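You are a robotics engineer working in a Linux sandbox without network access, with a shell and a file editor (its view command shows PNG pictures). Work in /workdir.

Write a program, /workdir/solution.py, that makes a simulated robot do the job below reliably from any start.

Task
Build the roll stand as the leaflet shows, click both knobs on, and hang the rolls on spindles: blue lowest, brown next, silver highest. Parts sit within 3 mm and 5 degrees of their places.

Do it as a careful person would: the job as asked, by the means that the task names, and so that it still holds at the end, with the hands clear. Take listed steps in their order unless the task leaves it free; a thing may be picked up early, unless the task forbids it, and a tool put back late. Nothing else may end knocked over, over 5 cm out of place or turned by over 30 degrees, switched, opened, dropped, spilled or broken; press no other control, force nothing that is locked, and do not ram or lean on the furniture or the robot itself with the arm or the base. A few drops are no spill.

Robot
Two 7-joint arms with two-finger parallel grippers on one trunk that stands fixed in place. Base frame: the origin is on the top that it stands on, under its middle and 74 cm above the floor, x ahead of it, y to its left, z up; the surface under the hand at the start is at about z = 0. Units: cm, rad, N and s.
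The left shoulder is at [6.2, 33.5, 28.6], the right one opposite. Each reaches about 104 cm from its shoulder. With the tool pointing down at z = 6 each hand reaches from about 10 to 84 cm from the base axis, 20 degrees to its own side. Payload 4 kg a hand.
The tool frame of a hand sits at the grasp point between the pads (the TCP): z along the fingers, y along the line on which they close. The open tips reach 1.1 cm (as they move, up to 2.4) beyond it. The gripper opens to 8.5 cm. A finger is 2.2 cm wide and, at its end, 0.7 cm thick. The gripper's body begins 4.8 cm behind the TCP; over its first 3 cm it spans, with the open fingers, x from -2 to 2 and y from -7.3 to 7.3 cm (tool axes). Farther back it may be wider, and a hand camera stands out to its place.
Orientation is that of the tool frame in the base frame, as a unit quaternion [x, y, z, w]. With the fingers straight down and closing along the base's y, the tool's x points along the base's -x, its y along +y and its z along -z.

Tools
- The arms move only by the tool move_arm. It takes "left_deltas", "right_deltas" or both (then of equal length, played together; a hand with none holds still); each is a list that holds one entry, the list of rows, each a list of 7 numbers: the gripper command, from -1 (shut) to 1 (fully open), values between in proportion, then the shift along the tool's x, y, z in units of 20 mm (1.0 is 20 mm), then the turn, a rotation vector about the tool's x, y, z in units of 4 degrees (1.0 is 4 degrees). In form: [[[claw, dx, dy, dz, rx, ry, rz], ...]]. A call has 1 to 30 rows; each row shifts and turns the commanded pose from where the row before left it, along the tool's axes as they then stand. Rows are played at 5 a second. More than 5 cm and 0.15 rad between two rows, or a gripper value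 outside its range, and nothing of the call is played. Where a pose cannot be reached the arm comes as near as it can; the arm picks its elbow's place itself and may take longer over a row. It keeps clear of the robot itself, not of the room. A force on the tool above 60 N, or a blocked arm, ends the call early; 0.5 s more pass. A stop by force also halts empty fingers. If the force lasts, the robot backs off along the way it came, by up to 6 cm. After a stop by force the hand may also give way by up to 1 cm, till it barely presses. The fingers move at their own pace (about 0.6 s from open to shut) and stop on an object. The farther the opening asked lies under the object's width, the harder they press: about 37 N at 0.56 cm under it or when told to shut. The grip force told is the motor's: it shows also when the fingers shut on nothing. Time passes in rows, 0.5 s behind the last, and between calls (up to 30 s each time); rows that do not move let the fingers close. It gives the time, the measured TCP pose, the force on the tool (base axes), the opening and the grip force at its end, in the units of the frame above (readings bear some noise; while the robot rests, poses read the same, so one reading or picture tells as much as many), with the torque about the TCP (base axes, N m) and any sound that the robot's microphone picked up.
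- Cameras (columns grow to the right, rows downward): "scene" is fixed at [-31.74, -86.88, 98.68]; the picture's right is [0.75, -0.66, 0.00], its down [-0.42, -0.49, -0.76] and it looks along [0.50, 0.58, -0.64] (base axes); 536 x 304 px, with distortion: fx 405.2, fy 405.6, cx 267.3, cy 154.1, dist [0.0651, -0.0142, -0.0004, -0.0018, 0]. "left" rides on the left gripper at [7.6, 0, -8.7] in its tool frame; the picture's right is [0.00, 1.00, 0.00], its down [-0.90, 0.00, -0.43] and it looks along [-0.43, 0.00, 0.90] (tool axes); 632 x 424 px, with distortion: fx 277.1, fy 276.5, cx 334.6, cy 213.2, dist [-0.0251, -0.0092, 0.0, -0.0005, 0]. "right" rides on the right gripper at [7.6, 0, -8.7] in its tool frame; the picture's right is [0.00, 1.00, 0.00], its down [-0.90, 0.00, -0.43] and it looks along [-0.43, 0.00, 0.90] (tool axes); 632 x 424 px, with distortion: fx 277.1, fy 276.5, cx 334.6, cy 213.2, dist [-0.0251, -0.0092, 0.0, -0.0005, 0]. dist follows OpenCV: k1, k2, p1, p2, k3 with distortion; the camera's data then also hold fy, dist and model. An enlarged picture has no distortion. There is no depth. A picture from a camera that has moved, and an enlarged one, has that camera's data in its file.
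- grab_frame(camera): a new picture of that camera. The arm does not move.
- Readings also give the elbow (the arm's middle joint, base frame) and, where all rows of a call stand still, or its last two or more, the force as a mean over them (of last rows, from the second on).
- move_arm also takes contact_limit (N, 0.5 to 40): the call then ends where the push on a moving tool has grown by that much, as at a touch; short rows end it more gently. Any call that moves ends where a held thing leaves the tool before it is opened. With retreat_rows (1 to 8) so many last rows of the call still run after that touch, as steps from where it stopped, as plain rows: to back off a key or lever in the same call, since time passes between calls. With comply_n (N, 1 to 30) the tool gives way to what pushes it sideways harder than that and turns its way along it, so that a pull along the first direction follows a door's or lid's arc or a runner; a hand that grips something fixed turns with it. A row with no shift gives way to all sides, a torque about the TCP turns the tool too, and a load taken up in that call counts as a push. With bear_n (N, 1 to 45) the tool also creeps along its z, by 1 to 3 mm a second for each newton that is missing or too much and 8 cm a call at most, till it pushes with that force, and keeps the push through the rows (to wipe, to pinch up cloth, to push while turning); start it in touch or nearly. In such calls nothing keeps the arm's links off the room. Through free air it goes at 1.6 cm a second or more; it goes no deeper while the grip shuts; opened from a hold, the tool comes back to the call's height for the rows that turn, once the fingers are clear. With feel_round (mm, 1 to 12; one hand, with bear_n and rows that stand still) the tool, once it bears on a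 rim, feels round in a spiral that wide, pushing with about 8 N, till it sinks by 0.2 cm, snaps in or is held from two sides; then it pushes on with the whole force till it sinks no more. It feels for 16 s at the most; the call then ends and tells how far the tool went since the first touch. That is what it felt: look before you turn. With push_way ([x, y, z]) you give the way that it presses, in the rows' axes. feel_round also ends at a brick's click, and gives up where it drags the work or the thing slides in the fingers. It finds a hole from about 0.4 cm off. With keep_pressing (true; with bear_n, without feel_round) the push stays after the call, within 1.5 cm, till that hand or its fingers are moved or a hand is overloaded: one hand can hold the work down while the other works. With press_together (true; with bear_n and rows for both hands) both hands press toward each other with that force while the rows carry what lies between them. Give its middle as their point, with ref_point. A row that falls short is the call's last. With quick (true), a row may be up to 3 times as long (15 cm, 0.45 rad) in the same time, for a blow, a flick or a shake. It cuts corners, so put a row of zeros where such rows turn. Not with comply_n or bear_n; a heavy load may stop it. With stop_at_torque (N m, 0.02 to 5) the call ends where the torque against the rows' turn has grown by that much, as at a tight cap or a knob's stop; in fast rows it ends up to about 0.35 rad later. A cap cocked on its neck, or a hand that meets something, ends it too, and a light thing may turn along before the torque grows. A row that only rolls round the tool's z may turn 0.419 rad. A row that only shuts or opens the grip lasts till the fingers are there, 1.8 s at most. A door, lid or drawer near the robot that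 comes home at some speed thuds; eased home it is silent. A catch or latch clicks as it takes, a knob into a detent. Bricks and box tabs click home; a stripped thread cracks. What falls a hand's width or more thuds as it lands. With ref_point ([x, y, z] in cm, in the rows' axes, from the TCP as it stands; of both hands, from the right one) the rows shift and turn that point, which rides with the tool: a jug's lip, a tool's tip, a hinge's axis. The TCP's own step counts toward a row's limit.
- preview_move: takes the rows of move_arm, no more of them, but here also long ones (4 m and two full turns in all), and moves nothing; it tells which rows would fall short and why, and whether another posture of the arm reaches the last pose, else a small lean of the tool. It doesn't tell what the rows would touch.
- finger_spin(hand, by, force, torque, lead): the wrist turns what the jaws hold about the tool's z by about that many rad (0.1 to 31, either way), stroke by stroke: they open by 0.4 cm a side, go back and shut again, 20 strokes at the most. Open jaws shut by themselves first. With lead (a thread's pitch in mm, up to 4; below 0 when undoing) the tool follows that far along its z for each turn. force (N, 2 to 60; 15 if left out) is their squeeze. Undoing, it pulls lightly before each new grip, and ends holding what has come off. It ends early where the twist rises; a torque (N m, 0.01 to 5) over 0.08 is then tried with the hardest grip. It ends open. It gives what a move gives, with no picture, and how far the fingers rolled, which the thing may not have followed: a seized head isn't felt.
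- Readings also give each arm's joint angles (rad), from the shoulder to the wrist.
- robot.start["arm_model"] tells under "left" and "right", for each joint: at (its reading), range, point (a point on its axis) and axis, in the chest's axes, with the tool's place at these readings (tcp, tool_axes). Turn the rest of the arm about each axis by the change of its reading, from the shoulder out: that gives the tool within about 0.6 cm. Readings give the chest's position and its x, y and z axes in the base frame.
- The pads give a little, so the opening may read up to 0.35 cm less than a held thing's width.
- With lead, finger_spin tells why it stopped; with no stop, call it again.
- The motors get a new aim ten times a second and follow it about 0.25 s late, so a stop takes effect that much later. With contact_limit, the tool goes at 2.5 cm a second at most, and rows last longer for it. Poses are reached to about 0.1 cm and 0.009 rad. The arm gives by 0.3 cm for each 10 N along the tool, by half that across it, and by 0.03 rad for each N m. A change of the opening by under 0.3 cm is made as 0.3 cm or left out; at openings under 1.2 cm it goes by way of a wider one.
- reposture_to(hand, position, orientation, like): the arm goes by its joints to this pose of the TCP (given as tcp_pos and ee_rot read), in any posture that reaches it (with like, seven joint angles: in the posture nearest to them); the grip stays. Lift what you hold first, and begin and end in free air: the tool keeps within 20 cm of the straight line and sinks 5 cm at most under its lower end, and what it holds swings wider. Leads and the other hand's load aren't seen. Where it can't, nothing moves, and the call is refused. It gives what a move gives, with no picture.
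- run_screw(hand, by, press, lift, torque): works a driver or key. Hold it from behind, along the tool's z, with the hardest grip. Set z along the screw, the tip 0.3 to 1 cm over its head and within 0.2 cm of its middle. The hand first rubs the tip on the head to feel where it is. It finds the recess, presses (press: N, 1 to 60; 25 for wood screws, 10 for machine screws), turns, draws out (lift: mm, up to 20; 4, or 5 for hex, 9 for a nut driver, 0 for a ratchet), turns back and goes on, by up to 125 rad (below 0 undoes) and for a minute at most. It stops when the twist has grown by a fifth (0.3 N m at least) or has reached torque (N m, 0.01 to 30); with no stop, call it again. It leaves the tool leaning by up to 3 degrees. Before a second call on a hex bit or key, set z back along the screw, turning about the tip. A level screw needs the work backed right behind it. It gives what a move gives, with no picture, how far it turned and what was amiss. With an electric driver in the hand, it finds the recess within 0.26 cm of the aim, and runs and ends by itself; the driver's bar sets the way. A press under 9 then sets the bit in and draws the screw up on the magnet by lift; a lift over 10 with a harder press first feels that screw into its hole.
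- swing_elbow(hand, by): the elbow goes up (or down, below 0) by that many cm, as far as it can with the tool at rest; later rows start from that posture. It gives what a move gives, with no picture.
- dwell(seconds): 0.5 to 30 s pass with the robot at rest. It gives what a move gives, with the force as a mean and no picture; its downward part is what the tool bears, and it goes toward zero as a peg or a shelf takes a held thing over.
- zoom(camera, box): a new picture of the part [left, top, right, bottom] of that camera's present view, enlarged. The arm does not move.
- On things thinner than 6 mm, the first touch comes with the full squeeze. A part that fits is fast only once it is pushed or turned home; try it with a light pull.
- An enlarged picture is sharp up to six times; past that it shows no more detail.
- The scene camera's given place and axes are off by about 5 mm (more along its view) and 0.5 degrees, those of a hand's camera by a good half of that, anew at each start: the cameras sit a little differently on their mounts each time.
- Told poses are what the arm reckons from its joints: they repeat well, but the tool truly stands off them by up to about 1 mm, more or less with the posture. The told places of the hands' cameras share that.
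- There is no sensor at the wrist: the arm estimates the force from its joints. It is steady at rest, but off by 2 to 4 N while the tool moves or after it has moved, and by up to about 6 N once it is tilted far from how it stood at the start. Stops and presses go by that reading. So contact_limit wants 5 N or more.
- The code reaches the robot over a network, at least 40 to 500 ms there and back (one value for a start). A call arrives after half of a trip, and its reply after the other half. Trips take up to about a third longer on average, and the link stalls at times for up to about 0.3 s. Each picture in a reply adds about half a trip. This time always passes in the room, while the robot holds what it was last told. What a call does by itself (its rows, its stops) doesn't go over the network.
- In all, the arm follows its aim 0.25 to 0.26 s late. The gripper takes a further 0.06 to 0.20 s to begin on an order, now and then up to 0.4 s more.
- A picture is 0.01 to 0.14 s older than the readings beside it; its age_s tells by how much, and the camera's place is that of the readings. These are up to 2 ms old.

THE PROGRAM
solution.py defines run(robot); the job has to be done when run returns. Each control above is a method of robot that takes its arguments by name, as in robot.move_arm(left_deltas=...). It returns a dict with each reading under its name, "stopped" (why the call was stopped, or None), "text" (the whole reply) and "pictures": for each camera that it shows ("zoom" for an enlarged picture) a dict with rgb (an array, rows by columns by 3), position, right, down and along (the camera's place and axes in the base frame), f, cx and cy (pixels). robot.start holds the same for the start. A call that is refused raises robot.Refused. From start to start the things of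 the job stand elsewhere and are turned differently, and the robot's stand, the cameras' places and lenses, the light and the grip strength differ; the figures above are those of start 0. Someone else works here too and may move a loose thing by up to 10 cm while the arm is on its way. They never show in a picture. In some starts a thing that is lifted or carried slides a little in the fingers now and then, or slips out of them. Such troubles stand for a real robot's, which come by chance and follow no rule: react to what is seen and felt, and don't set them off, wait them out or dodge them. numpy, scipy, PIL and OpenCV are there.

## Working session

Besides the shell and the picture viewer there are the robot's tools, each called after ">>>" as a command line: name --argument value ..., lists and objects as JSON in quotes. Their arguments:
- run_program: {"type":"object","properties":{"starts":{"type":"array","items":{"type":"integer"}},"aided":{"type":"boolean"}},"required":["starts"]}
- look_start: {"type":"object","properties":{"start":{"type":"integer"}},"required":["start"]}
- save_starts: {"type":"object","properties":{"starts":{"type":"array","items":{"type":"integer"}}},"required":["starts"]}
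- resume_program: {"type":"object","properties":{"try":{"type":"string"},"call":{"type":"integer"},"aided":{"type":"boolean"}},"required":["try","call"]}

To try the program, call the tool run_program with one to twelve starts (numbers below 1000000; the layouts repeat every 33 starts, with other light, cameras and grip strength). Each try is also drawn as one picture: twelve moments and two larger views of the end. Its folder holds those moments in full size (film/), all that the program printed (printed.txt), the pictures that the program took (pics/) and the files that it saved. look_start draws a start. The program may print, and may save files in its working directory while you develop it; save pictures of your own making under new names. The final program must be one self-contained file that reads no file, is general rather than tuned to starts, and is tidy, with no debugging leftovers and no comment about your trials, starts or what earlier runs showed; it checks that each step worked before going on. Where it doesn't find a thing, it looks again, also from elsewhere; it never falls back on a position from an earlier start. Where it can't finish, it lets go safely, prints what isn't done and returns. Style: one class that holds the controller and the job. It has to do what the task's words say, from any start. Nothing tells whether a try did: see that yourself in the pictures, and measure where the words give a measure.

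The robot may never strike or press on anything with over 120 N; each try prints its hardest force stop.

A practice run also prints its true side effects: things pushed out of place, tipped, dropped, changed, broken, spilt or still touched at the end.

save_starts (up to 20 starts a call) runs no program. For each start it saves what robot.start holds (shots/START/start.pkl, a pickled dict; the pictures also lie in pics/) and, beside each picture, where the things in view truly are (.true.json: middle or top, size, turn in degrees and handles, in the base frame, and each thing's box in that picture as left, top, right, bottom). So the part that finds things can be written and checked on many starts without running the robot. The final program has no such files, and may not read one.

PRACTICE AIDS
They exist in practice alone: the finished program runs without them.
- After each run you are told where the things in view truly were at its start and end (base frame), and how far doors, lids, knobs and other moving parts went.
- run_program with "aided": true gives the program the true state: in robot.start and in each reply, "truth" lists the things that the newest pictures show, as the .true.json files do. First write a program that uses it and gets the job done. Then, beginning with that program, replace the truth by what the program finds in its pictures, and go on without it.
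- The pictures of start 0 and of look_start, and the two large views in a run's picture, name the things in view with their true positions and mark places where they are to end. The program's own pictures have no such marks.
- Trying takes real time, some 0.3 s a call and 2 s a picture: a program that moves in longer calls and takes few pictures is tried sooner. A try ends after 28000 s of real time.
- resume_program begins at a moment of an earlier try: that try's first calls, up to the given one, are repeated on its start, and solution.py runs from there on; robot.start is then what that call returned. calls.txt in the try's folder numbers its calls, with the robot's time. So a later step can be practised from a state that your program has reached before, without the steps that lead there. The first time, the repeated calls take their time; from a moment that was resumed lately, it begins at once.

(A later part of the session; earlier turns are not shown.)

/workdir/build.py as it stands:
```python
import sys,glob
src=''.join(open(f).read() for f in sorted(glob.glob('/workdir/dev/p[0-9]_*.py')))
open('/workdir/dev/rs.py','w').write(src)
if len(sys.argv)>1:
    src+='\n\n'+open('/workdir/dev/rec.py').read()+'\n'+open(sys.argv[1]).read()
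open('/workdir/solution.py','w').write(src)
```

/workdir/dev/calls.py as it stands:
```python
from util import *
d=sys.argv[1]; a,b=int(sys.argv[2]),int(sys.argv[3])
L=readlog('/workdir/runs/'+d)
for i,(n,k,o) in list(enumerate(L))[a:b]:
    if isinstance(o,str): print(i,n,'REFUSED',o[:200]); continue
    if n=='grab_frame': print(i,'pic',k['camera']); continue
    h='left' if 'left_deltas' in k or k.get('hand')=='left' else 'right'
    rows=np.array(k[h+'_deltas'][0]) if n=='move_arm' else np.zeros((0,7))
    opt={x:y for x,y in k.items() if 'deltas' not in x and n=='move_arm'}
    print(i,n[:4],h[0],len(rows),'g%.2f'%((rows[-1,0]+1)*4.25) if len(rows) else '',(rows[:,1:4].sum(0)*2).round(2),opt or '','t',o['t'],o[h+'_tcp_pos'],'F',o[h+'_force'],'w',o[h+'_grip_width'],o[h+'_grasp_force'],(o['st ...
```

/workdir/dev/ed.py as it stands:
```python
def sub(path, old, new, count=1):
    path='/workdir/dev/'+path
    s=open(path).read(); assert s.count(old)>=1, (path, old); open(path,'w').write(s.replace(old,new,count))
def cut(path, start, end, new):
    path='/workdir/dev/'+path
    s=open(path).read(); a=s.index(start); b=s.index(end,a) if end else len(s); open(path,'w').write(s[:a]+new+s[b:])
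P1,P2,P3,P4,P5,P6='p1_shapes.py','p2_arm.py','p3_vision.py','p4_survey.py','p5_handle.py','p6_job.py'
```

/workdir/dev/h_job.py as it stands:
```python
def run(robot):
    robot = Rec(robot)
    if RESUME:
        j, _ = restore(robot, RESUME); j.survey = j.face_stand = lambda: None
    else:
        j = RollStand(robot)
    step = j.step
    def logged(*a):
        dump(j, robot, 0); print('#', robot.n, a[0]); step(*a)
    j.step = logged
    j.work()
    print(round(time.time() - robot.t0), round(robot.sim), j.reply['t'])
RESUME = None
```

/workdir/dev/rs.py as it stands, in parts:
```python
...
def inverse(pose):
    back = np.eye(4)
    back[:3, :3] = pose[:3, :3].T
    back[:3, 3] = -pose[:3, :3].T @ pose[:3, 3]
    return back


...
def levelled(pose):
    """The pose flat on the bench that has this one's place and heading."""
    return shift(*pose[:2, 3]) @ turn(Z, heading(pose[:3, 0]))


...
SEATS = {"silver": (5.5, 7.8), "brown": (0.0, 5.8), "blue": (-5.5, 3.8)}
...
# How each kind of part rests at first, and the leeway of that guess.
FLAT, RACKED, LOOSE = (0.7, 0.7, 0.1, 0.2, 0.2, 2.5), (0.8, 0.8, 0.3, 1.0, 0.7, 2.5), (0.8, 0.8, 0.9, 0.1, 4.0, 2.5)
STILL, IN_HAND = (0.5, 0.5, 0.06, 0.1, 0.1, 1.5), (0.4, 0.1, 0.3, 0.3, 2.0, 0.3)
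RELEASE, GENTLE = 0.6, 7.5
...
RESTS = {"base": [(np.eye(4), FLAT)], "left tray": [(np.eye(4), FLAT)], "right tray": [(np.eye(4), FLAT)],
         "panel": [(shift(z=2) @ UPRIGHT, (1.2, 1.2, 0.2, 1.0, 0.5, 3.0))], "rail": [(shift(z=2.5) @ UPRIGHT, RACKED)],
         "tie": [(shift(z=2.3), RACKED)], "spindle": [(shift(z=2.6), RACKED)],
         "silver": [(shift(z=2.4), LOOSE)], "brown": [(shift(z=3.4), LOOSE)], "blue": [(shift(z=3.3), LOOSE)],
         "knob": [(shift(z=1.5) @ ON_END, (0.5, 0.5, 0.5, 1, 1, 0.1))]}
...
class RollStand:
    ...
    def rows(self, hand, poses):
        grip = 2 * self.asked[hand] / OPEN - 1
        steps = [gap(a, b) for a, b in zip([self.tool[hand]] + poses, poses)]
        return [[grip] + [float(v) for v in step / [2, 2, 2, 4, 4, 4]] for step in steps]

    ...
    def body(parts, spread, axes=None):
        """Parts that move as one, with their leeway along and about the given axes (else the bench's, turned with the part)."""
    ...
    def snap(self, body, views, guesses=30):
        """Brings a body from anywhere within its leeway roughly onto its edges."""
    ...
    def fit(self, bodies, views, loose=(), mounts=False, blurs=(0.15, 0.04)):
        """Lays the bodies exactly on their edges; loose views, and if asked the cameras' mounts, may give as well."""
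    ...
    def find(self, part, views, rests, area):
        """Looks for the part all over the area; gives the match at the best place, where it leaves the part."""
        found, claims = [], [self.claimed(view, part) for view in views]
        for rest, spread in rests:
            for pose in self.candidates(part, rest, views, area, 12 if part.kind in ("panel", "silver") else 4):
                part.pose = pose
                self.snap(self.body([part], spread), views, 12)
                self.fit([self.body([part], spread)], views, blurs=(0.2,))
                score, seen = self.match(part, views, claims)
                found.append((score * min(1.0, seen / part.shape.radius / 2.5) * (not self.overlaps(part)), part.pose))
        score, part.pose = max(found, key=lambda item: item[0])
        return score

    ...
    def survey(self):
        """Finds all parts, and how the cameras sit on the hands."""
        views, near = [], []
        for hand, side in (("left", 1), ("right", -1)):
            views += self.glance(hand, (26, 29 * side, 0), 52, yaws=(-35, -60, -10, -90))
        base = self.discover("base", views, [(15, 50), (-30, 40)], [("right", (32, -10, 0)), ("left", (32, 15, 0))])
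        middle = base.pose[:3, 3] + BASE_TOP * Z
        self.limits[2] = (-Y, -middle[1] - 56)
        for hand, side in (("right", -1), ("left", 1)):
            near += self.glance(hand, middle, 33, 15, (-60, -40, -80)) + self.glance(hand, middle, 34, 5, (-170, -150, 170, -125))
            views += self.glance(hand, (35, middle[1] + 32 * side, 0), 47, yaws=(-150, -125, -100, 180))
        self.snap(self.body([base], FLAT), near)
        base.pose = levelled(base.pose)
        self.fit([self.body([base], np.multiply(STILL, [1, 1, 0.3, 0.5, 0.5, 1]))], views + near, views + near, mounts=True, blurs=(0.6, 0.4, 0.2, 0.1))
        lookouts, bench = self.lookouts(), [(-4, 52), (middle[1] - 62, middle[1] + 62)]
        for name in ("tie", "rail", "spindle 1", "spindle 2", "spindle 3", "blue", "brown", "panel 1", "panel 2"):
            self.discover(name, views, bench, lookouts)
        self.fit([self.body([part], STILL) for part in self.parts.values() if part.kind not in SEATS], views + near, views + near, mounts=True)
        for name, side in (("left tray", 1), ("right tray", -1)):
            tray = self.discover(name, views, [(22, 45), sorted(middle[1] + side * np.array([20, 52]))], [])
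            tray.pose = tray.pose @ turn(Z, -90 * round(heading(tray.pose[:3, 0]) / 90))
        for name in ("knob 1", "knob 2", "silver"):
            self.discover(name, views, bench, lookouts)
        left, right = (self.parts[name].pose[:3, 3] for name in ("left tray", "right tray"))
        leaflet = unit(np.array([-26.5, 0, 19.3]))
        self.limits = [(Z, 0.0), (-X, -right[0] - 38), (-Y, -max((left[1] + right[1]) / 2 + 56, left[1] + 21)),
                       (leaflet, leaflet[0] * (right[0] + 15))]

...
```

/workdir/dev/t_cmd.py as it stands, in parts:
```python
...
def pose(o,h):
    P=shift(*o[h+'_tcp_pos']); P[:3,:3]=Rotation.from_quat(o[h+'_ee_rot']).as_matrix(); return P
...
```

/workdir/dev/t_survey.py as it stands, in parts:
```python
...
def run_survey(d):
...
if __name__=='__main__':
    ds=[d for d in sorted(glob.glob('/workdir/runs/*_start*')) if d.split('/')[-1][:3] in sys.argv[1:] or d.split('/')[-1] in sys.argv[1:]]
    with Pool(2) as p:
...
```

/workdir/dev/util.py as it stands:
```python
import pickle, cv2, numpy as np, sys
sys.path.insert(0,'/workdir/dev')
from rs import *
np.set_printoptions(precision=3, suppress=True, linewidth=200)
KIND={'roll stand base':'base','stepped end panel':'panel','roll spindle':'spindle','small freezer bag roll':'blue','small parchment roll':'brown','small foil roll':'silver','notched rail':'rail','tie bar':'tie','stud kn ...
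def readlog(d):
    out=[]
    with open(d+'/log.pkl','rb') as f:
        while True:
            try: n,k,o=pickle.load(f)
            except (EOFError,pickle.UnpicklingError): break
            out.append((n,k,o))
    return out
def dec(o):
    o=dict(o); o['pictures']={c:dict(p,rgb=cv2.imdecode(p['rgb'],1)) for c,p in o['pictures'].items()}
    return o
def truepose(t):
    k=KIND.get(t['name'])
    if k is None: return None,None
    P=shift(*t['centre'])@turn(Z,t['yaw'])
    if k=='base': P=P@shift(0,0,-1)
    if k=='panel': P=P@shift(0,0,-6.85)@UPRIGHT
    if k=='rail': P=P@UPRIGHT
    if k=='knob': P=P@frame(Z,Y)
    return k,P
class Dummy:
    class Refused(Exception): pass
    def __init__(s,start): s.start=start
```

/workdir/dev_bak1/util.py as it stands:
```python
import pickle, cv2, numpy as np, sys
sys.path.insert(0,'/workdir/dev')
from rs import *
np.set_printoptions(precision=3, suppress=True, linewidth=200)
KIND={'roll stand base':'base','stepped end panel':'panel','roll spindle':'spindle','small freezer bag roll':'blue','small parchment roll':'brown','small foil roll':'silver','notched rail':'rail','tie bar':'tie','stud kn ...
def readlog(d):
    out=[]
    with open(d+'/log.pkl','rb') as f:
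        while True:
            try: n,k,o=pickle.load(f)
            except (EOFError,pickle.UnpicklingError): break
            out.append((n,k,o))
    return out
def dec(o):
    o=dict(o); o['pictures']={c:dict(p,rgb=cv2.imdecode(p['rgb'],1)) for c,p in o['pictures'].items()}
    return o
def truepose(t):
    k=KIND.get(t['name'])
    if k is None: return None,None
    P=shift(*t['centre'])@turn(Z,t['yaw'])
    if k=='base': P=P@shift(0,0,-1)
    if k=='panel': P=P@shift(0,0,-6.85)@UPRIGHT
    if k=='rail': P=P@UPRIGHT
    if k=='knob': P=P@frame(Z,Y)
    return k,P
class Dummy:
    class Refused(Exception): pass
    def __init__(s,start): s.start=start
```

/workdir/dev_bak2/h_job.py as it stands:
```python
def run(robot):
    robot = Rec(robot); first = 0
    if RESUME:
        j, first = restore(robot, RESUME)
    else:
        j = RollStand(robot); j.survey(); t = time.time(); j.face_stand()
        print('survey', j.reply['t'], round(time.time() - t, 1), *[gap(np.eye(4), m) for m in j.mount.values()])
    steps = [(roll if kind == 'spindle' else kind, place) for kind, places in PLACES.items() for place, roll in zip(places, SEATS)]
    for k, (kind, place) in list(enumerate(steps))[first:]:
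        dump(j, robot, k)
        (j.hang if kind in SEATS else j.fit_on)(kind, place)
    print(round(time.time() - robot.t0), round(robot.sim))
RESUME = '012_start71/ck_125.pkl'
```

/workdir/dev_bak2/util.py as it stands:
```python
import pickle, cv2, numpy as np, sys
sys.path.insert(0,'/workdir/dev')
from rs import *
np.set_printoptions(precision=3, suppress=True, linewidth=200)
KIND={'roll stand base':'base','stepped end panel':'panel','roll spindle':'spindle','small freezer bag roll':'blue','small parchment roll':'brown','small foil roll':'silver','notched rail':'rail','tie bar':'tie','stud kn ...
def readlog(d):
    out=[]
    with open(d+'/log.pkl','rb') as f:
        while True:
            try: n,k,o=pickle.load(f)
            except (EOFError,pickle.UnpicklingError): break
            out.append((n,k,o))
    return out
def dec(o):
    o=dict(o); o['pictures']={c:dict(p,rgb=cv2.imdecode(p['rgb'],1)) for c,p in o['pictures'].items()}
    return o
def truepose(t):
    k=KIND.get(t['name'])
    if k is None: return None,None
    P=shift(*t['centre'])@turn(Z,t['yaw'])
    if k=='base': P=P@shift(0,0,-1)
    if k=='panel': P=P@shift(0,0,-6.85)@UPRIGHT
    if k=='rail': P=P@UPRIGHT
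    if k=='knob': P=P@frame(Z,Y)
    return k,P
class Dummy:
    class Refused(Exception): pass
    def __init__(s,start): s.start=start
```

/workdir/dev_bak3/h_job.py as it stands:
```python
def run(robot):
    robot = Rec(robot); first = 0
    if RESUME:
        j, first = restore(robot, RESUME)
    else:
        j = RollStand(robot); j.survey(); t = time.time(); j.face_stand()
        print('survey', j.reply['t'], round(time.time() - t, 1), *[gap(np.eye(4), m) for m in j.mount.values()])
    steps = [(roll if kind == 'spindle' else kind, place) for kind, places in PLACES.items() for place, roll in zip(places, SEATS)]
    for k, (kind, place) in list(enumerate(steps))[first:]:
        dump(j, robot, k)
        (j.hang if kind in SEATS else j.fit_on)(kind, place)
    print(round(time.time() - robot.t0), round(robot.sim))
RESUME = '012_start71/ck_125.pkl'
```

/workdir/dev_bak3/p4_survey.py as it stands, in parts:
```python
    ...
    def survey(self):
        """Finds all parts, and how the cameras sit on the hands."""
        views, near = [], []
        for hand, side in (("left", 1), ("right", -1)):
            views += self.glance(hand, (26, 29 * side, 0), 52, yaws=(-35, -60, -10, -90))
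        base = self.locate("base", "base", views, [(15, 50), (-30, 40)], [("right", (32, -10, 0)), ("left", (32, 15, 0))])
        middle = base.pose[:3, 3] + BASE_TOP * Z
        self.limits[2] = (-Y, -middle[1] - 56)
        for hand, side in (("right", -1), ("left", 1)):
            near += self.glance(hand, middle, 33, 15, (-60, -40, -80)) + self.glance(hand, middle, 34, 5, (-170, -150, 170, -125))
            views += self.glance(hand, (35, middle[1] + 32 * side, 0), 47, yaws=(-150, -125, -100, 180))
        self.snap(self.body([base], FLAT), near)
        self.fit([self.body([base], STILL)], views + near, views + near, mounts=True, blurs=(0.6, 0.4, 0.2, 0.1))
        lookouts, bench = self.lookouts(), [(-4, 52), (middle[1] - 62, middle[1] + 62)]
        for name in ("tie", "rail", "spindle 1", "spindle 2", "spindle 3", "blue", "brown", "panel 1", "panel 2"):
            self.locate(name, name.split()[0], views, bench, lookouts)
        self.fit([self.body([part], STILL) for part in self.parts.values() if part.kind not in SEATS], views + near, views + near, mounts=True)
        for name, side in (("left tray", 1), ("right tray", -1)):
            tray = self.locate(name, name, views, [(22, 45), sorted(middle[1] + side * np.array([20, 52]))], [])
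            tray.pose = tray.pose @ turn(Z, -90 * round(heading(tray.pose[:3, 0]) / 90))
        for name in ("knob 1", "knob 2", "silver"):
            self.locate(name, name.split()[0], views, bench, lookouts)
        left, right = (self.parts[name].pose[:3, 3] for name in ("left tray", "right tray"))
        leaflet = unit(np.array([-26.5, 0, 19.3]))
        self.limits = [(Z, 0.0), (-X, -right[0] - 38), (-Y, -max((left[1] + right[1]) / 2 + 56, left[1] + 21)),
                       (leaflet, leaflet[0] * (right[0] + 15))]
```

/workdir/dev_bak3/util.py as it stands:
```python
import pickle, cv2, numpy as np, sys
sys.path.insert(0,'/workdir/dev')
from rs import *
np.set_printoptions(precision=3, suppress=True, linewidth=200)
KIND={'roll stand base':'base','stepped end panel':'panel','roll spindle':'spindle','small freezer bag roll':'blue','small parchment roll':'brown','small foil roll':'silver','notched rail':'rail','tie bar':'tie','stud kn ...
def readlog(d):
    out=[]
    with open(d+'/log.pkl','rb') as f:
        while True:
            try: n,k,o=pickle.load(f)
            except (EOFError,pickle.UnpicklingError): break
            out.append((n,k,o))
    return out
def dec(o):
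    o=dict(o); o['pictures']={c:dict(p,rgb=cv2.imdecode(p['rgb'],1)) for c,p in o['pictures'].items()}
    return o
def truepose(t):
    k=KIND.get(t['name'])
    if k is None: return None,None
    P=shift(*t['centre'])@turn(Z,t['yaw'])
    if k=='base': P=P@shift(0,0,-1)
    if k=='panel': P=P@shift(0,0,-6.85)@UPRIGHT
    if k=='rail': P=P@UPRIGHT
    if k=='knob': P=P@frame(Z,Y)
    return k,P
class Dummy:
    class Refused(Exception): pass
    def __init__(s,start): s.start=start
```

```bash
cd /workdir/dev; python3 - <<'EOF'
from ed import *
sub(P1,"(0.8, 0.8, 0.3, 1.0, 0.7, 2.5)","(0.8, 0.8, 0.1, 0.7, 0.3, 2.5)")
sub(P1,"(1.2, 1.2, 0.2, 1.0, 0.5, 3.0)","(1.2, 1.2, 0.1, 1.0, 0.3, 3.0)")
sub(P3,'''                self.snap(self.body([part], spread), views, 12)
                self.fit([self.body([part], spread)], views, blurs=(0.2,))
''','''                body = self.body([part], spread)
                self.snap(body, views, 12)
                self.fit([body], views, blurs=(0.2,))
''')
EOF
cd ..; python3 build.py dev/h_job.py; cd dev; cat > t_dbg.py <<'EOF'
from t_survey import *
for d in sys.argv[1:]:
    j,err,out=run_survey('/workdir/runs/'+d); print(d,err,len(j.views),[(v.hand[0],v.pose[:3,3].round().tolist()) for v in j.views]); print(out.replace('\n',' | '))
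EOF
python3 t_dbg.py 010_start45 010_start47 010_start60 011_start66 020_start34; grep -h "panel\|silver" ../runs/010_start{45,47,60}/printed.txt | cut -c1-200
```

```text
010_start45 the panel 2 is nowhere to be seen 11 [('l', [25.0, 31.0, 52.0]), ('r', [25.0, -31.0, 52.0]), ('r', [34.0, -19.0, 46.0]), ('r', [32.0, 11.0, 36.0]), ('r', [24.0, 18.0, 35.0]), ('l', [36.0, 45.0, 48.0]), ('l', [33.0, 11.0, 36.0]), ('l', [24.0, 18.0, 35.0]), ('l', [20.0, 47.0, 48.0]), ('l', [22.0, 12.0, 48.0]), ('r', [18.0, -48.0, 46.0])]
base 0.55 [29.6 10.9  0.1] | tie 0.63 [ 43.6 -22.1   2.3] | rail 0.58 [ 48.9 -22.    2.5] | spindle 1 0.43 [ 33.5 -22.    2.6] | spindle 2 0.41 [ 28.7 -22.    2.6] | spindle 3 0.4 [ 38.3 -22.    2.6] | blue 0.46 [28.2 47.9  4. ] | brown 0.58 [35.  50.1  4.4] | panel 1 0.48 [40.1 52.1  1.9] | panel 2 0.07 [39.7 61.3  1.9] | 
010_start47 the silver is nowhere to be seen 10 [('l', [25.0, 31.0, 52.0]), ('r', [25.0, -31.0, 52.0]), ('r', [34.0, -10.0, 46.0]), ('r', [37.0, 23.0, 36.0]), ('r', [18.0, -48.0, 46.0]), ('l', [36.0, 54.0, 48.0]), ('l', [40.0, 20.0, 36.0]), ('l', [31.0, 27.0, 35.0]), ('l', [20.0, 56.0, 48.0]), ('l', [22.0, 12.0, 48.0])]
base 0.41 [36.3 19.7 -0.3] | tie 0.55 [ 43.7 -12.1   2.3] | rail 0.47 [ 48.9 -12.1   2.5] | spindle 1 0.39 [ 33.6 -12.1   2.6] | spindle 2 0.39 [ 38.4 -12.1   2.6] | spindle 3 0.37 [ 28.8 -12.1   2.7] | blue 0.57 [29.2 55.2  3.3] | brown 0.6 [36.4 53.8  4. ] | panel 1 0.42 [41.6 53.   2. ] | panel 2 0.36 [49.5 51.4  1.9] | left tray 0.27 [33.  54.4 -0.1] | right tray 0.36 [ 36.1 -12.1   0. ] | knob 1 0.51 [ 23.5 -11.4   2.2] | knob 2 0.42 [ 19. -18.   1.] | silver 0.15 [ -1.2 -22.4   3.8] | 
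010_start60 the panel 2 is nowhere to be seen 11 [('l', [25.0, 31.0, 52.0]), ('r', [25.0, -31.0, 52.0]), ('r', [34.0, -38.0, 46.0]), ('r', [35.0, -7.0, 35.0]), ('r', [27.0, -1.0, 35.0]), ('l', [36.0, 26.0, 48.0]), ('l', [35.0, -7.0, 35.0]), ('l', [27.0, -1.0, 34.0]), ('l', [20.0, 28.0, 48.0]), ('l', [22.0, 12.0, 48.0]), ('r', [18.0, -48.0, 46.0])]
base 0.58 [32.3 -8.  -0.3] | tie 0.62 [ 43.4 -43.5   2.3] | rail 0.63 [ 48.6 -43.5   2.5] | spindle 1 0.41 [ 38.1 -43.4   2.6] | spindle 2 0.4 [ 28.5 -43.3   2.6] | spindle 3 0.37 [ 33.3 -43.3   2.6] | blue 0.46 [32. 25.  4.] | brown 0.57 [39.2 25.   4.4] | panel 1 0.46 [44.5 25.   2.1] | panel 2 0.1 [51.5 25.8  2. ] | 
011_start66  8 [('l', [26.0, 29.0, 52.0]), ('r', [26.0, -29.0, 52.0]), ('r', [27.0, 11.0, 34.0]), ('r', [33.0, 6.0, 36.0]), ('r', [35.0, -28.0, 47.0]), ('l', [27.0, 11.0, 34.0]), ('l', [35.0, 4.0, 36.0]), ('l', [35.0, 36.0, 47.0])]
base 0.4 [31.5  3.6 -0.2] | tie 0.59 [ 43.6 -32.1   2.4] | rail 0.58 [ 49.  -32.1   2.5] | spindle 1 0.48 [ 38.3 -32.1   2.5] | spindle 2 0.46 [ 33.5 -32.1   2.5] | spindle 3 0.45 [ 28.7 -32.1   2.5] | blue 0.61 [29.8 36.2  3.7] | brown 0.72 [37.2 36.3  3.9] | panel 1 0.51 [42.4 36.2  2. ] | panel 2 0.46 [47.1 36.3  1.9] | left tray 0.27 [33.9 36.3 -0.1] | right tray 0.42 [ 36.  -32.1  -0. ] | knob 1 0.51 [ 17.1 -35.7   1.3] | knob 2 0.47 [ 14.9 -16.9   1. ] | silver 0.42 [15.7 22.6  2.5] | 
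020_start34  8 [('l', [26.0, 29.0, 52.0]), ('r', [26.0, -29.0, 52.0]), ('r', [21.0, 25.0, 34.0]), ('r', [29.0, 22.0, 36.0]), ('r', [35.0, -13.0, 47.0]), ('l', [23.0, 26.0, 34.0]), ('l', [30.0, 21.0, 36.0]), ('l', [35.0, 51.0, 47.0])]
base 0.52 [27.3 19.3  0.3] | tie 0.54 [ 43.6 -13.5   2.2] | rail 0.63 [ 49.1 -13.4   2.1] | spindle 1 0.42 [ 38.4 -13.4   2.3] | spindle 2 0.4 [ 33.5 -13.4   2.3] | spindle 3 0.39 [ 28.7 -13.4   2.2] | blue 0.5 [28.3 53.9  3.9] | brown 0.57 [35.6 52.8  4. ] | panel 1 0.39 [45.3 51.3  2.2] | panel 2 0.37 [40.7 52.   2.2] | left tray 0.35 [32.4 53.4  0. ] | right tray 0.35 [ 36.1 -13.4  -0.2] | knob 1 0.54 [ 12.3 -11.2   0.5] | knob 2 0.44 [21.3 -5.9  1.7] | silver 0.33 [13.  51.2  2.7] | 
```

```bash
cd /workdir/dev; python3 - <<'EOF'
from ed import *
sub(P4,'''        self.fit([self.body([part], STILL) for part in self.parts.values() if part.kind not in SEATS], views + near, views + near, mounts=True)
''','''        racked = [part for part in self.parts.values() if part.kind not in SEATS]
        for part in racked:
            rest = RESTS[part.kind][0][0]
            part.pose = levelled(part.pose @ inverse(rest)) @ rest
        self.fit([self.body([part], STILL) for part in racked], views + near, views + near, mounts=True, blurs=(0.3, 0.15, 0.05))
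''')
sub(P4,"[self.body([base], np.multiply(STILL, [1, 1, 0.3, 0.5, 0.5, 1]))]","[self.body([base], STILL)]")
sub(P1,"STILL, IN_HAND = (0.5, 0.5, 0.06, 0.1, 0.1, 1.5)","STILL, IN_HAND = (0.5, 0.5, 0.03, 0.1, 0.1, 1.5)")
EOF
cd ..; python3 build.py dev/h_job.py; cd dev; OMP_NUM_THREADS=1 timeout 570 python3 t_survey.py 020 012 011; python3 calls.py 020_start104 112 140 | cut -c1-200; grep -n "" ../runs/020_start104/printed.txt | sed -n 61,64p; cat crop.py
```

```text
011_start38 the silver is nowhere to be seen 22s [ 0.03  0.03 -0.16 -0.25 -0.22  0.1 ] [ 0.02 -0.04 -0.2  -0.18  0.17  0.2 ]
    kn(0.1 0.1 0.4)
011_start66  14s [-0.15 -0.36 -0.36  0.16 -0.18  0.18] [ 0.04  0.17 -0.33 -0.34 -0.13  0.06]
    kn(0.0 -0.0 0.3) kn(-2.2 18.7 -0.0)
012_start68  24s [ 0.16 -0.64 -0.53 -0.33  0.01  0.11] [-0.11  0.35 -0.2  -0.25 -0.11 -0.1 ]
    si(-0.4 1.6 0.7)
012_start71  15s [ 0.02  0.08  0.19 -0.33 -0.39 -0.13] [ 0.1   0.1  -0.8  -0.03  0.13 -0.2 ]
   
020_start104  15s [-0.23 -0.03 -1.01 -0.07  0.03 -0.35] [ 0.1  -0.28 -0.32 -0.18  0.18  0.09]
   
020_start34  14s [-0.27  0.04  0.28 -0.23  0.13  0.08] [ 0.06 -0.16 -0.38  0.02  0.04 -0.24]
    kn(-0.2 0.0 -0.4) si(0.1 0.1 0.5)
112 pic right
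113 move l 1 g4.10 [0. 0. 0.]  t 204.8 [43.94, 31.5, 29.98] F [-0.4, -1.8, -0.4] w 4.07 0.0  
114 move r 15 g3.40 [ 41.13 -10.41  -5.73]  t 208.8 [34.02, -31.92, 29.92] F [0.4, -1.8, -1.9] w 3.4 0.1  
115 move l 21 g4.10 [-57.35 -21.47  19.16]  t 213.7 [15.24, -19.74, 9.84] F [1.3, 0.0, -0.3] w 4.07 0.2  
116 pic left
117 move l 2 g4.10 [-0.05 -0.11  1.94]  t 215.0 [15.16, -19.83, 7.9] F [-0.2, -0.3, 0.3] w 4.07 0.1  
118 move l 11 g4.10 [ 0.04 -0.07  5.  ] {'contact_limit': 10} t 217.8 [14.99, -19.74, 2.91] F [0.1, -1.0, 2.3] w 4.07 0.0  
119 move l 1 g0.00 [0. 0. 0.]  t 219.0 [15.07, -19.8, 2.99] F [0.5, -1.0, 1.9] w 2.05 27.1  
120 move l 3 g0.00 [-0.02 -0.02 -2.  ]  t 220.2 [15.01, -19.79, 4.99] F [0.1, -0.1, -0.8] w 2.05 27.3  
121 move l 3 g0.00 [-0.04  0.01 -4.91]  t 221.5 [15.05, -19.79, 9.86] F [-0.3, -0.8, -0.1] w 2.05 26.7  
122 pic left
123 move l 5 g0.00 [-0.05  0.12 -8.  ]  t 223.6 [15.11, -19.81, 17.96] F [-0.4, -1.0, -1.3] w 2.05 27.2  
124 move l 10 g0.00 [25.35  5.86 -4.93]  t 226.2 [26.19, 3.48, 23.07] F [0.3, -1.6, 0.5] w 2.05 27.1  
125 pic left
126 move l 15 g0.00 [38.47 -6.52 -5.87]  t 230.5 [21.81, 41.49, 30.02] F [0.6, -1.0, 0.0] w 2.05 26.7  
127 move r 30 g3.40 [  5.28 -35.21   0.03]  t 237.2 [36.83, 11.94, 31.61] F [1.3, -2.1, 0.1] w 3.4 0.1  
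128 move r 3 g3.40 [3.38 0.   1.36]  t 238.4 [35.69, 15.36, 31.04] F [2.7, -1.9, -1.4] w 3.4 0.1  
129 pic right
130 move r 16 g3.40 [-0.38  1.17 -0.12]  t 242.5 [38.16, 14.69, 31.02] F [-1.5, -1.1, -3.6] w 3.4 0.0  
131 pic right
132 move r 21 g3.40 [-18.64  58.52   0.54]  t 249.3 [34.09, -44.12, 30.02] F [1.2, -2.2, -0.8] w 3.4 0.0  
133 move l 14 g0.00 [-38.62   5.93   5.25]  t 252.8 [26.28, 3.4, 23.05] F [-0.8, -0.4, 1.3] w 2.05 27.0  
134 pic left
135 move l 2 g0.00 [ 0.01 -0.07  2.66]  t 254.2 [26.22, 3.51, 20.4] F [-0.2, -1.1, 1.6] w 2.05 26.8  
136 move l 1 g0.00 [-0.05  0.01  0.  ]  t 255.0 [26.21, 3.52, 20.4] F [-0.1, -0.1, 1.4] w 2.05 26.7  
137 move l 1 g0.00 [-0.06  0.02  0.  ]  t 255.9 [26.21, 3.42, 20.38] F [0.1, -0.1, 0.5] w 2.05 26.9  
138 pic left
139 move l 1 g0.00 [-0.01 -0.03  0.04]  t 257.0 [26.24, 3.41, 20.4] F [-0.4, -0.7, 0.3] w 2.05 26.6  
61:  hand [-0.05  0.06 -0.01 -1.11  0.  ] 0.35
62:  hand [-0.08  0.06  0.07 -1.09  0.  ] 0.32 [-0.03 -0.14  0.02  0.14  0.16] 0.13
63:Trouble: the stand is not where it was.
64:stand 0.36 [-0.03 -0.08  0.05 -0.08  0.23  0.14]
import sys,cv2,numpy as np
d,box,cols,sc=sys.argv[1],[int(a) for a in sys.argv[2].split(',')],int(sys.argv[3]),float(sys.argv[4])
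ims=[]
for n in sys.argv[5:]:
    im=cv2.imread(f'/tmp/ov/{d}_{n}.png')[2*box[1]:2*box[3],2*box[0]:2*box[2]]; im=cv2.resize(im,None,fx=sc/2,fy=sc/2,interpolation=cv2.INTER_AREA if sc<2 else cv2.INTER_CUBIC); cv2.putText(im,n,(4,16),0,.55,(0,255,255),2); ims.append(im)
while len(ims)%cols: ims.append(0*ims[0])
cv2.imwrite('/workdir/pics/m.png',np.vstack([np.hstack(ims[k:k+cols]) for k in range(0,len(ims),cols)]))
```

```bash
cd /workdir/dev; OMP_NUM_THREADS=1 timeout 500 python3 replay.py 020_start104 120 470 | tail -3; ls /tmp/ov | grep 020_start104 | sed 's/.*_//;s/.png//' | sort -n | tr '\n' ' '; python3 crop.py 020_start104 0,0,632,424 1 2 138
```

```text
The stand is built and the three rolls hang on it.
1798191277 0 753.3

122 125 129 131 134 138 188 191 194 198 210 214 220 223 225 239 243 250 254 260 265 266 267 268 270 272 274 275 280 283 285 289 293 296 299 312 314 316 318 321 330 334 340 346 347 348 349 351 353 355 356 361 364 367 372 376 378 381 390 392 394 396 399 406 410 416 422 423 424 425 428 430 432 433 438 441 445 447 451 453 
```

View /workdir/pics/m.png

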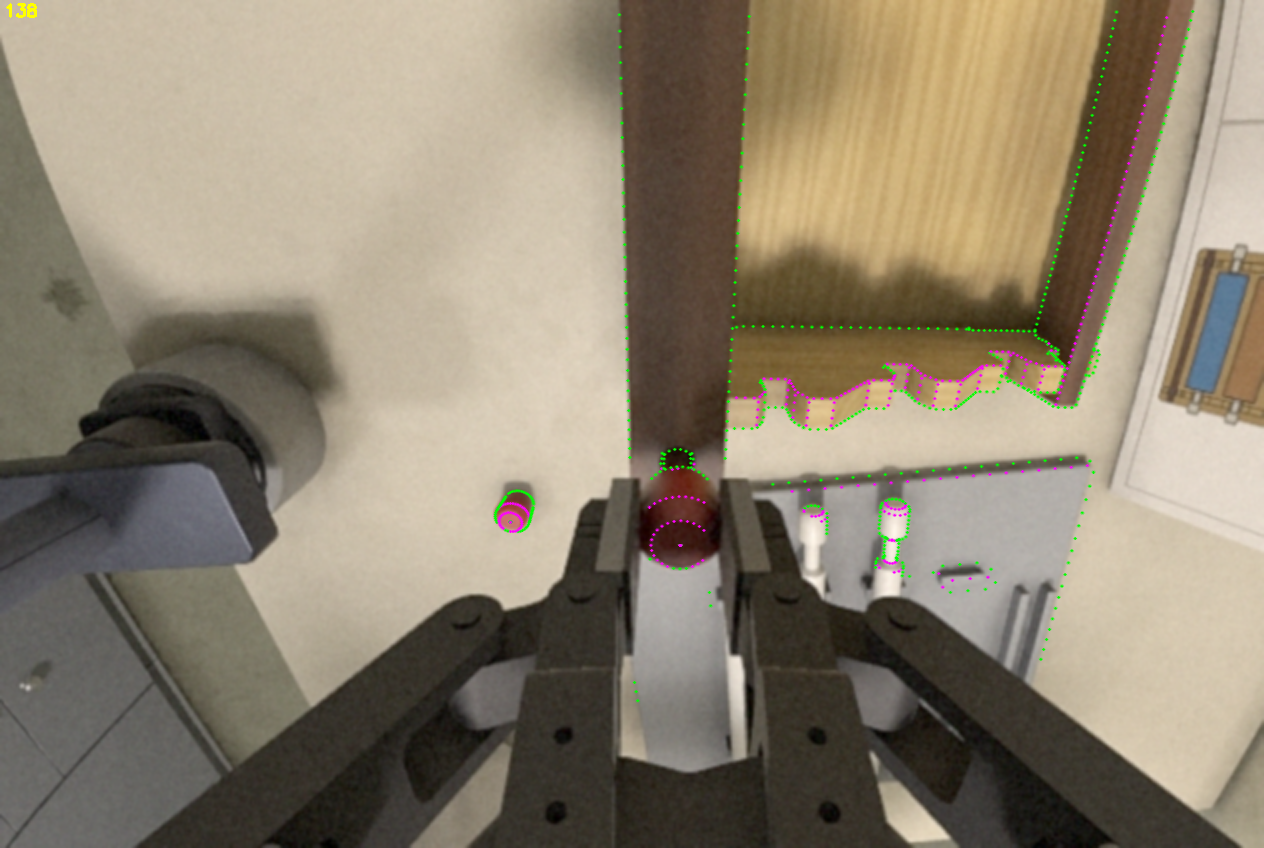

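```bash
cd /workdir/dev; sed -n 66p ../runs/020_start104/printed.txt | cut -c1-400;  sed -n 67p ../runs/020_start104/printed.txt | cut -c1-400; python3 - <<'EOF'
from util import *
L=readlog('/workdir/runs/020_start104'); rows=[]
for n in (134,138,194,198,223,225):
    im=dec(L[n][2])['pictures']['left']['rgb'][...,::-1]; raw=np.uint8(255*(im/255.)**.55)
    a=cv2.resize(raw[195:295,300:380],None,fx=4,fy=4,interpolation=cv2.INTER_CUBIC)
    b=cv2.resize(cv2.imread(f'/tmp/ov/020_start104_{n}.png')[390:590,600:760],None,fx=2,fy=2,interpolation=cv2.INTER_CUBIC)
    rows.append(np.vstack([a,b]))
cv2.imwrite('/workdir/pics/m.png',np.hstack(rows))
EOF
```

```text
  hand [-0.02  0.07 -0.01 -1.06  0.  ] 0.26 [-0.02  0.02 -0.02  0.07  0.04] 0.12
  ([0. 0.] 1.09)  ([-0.15  0.  ] 1.21)  ([0.15 0.  ] 1.06)  ([-0.07 -0.13] 1.21)  ([-0.07  0.13] 1.20)  ([ 0.07 -0.13] 1.09)  ([0.07 0.13] 1.20)  ([-0.22 -0.13] 1.20)  ([-0.22  0.13] 1.23)  ([ 0.22 -0.13] 1.05)  ([0.22 0.13] 1.18)  ([-0.3  0. ] 1.20)  ([0.3 0. ] 1.14)  ([ 0.   -0.26] 1.04)  ([0.   0.26] 1.15)Trouble: the knob does not find its stud.
```

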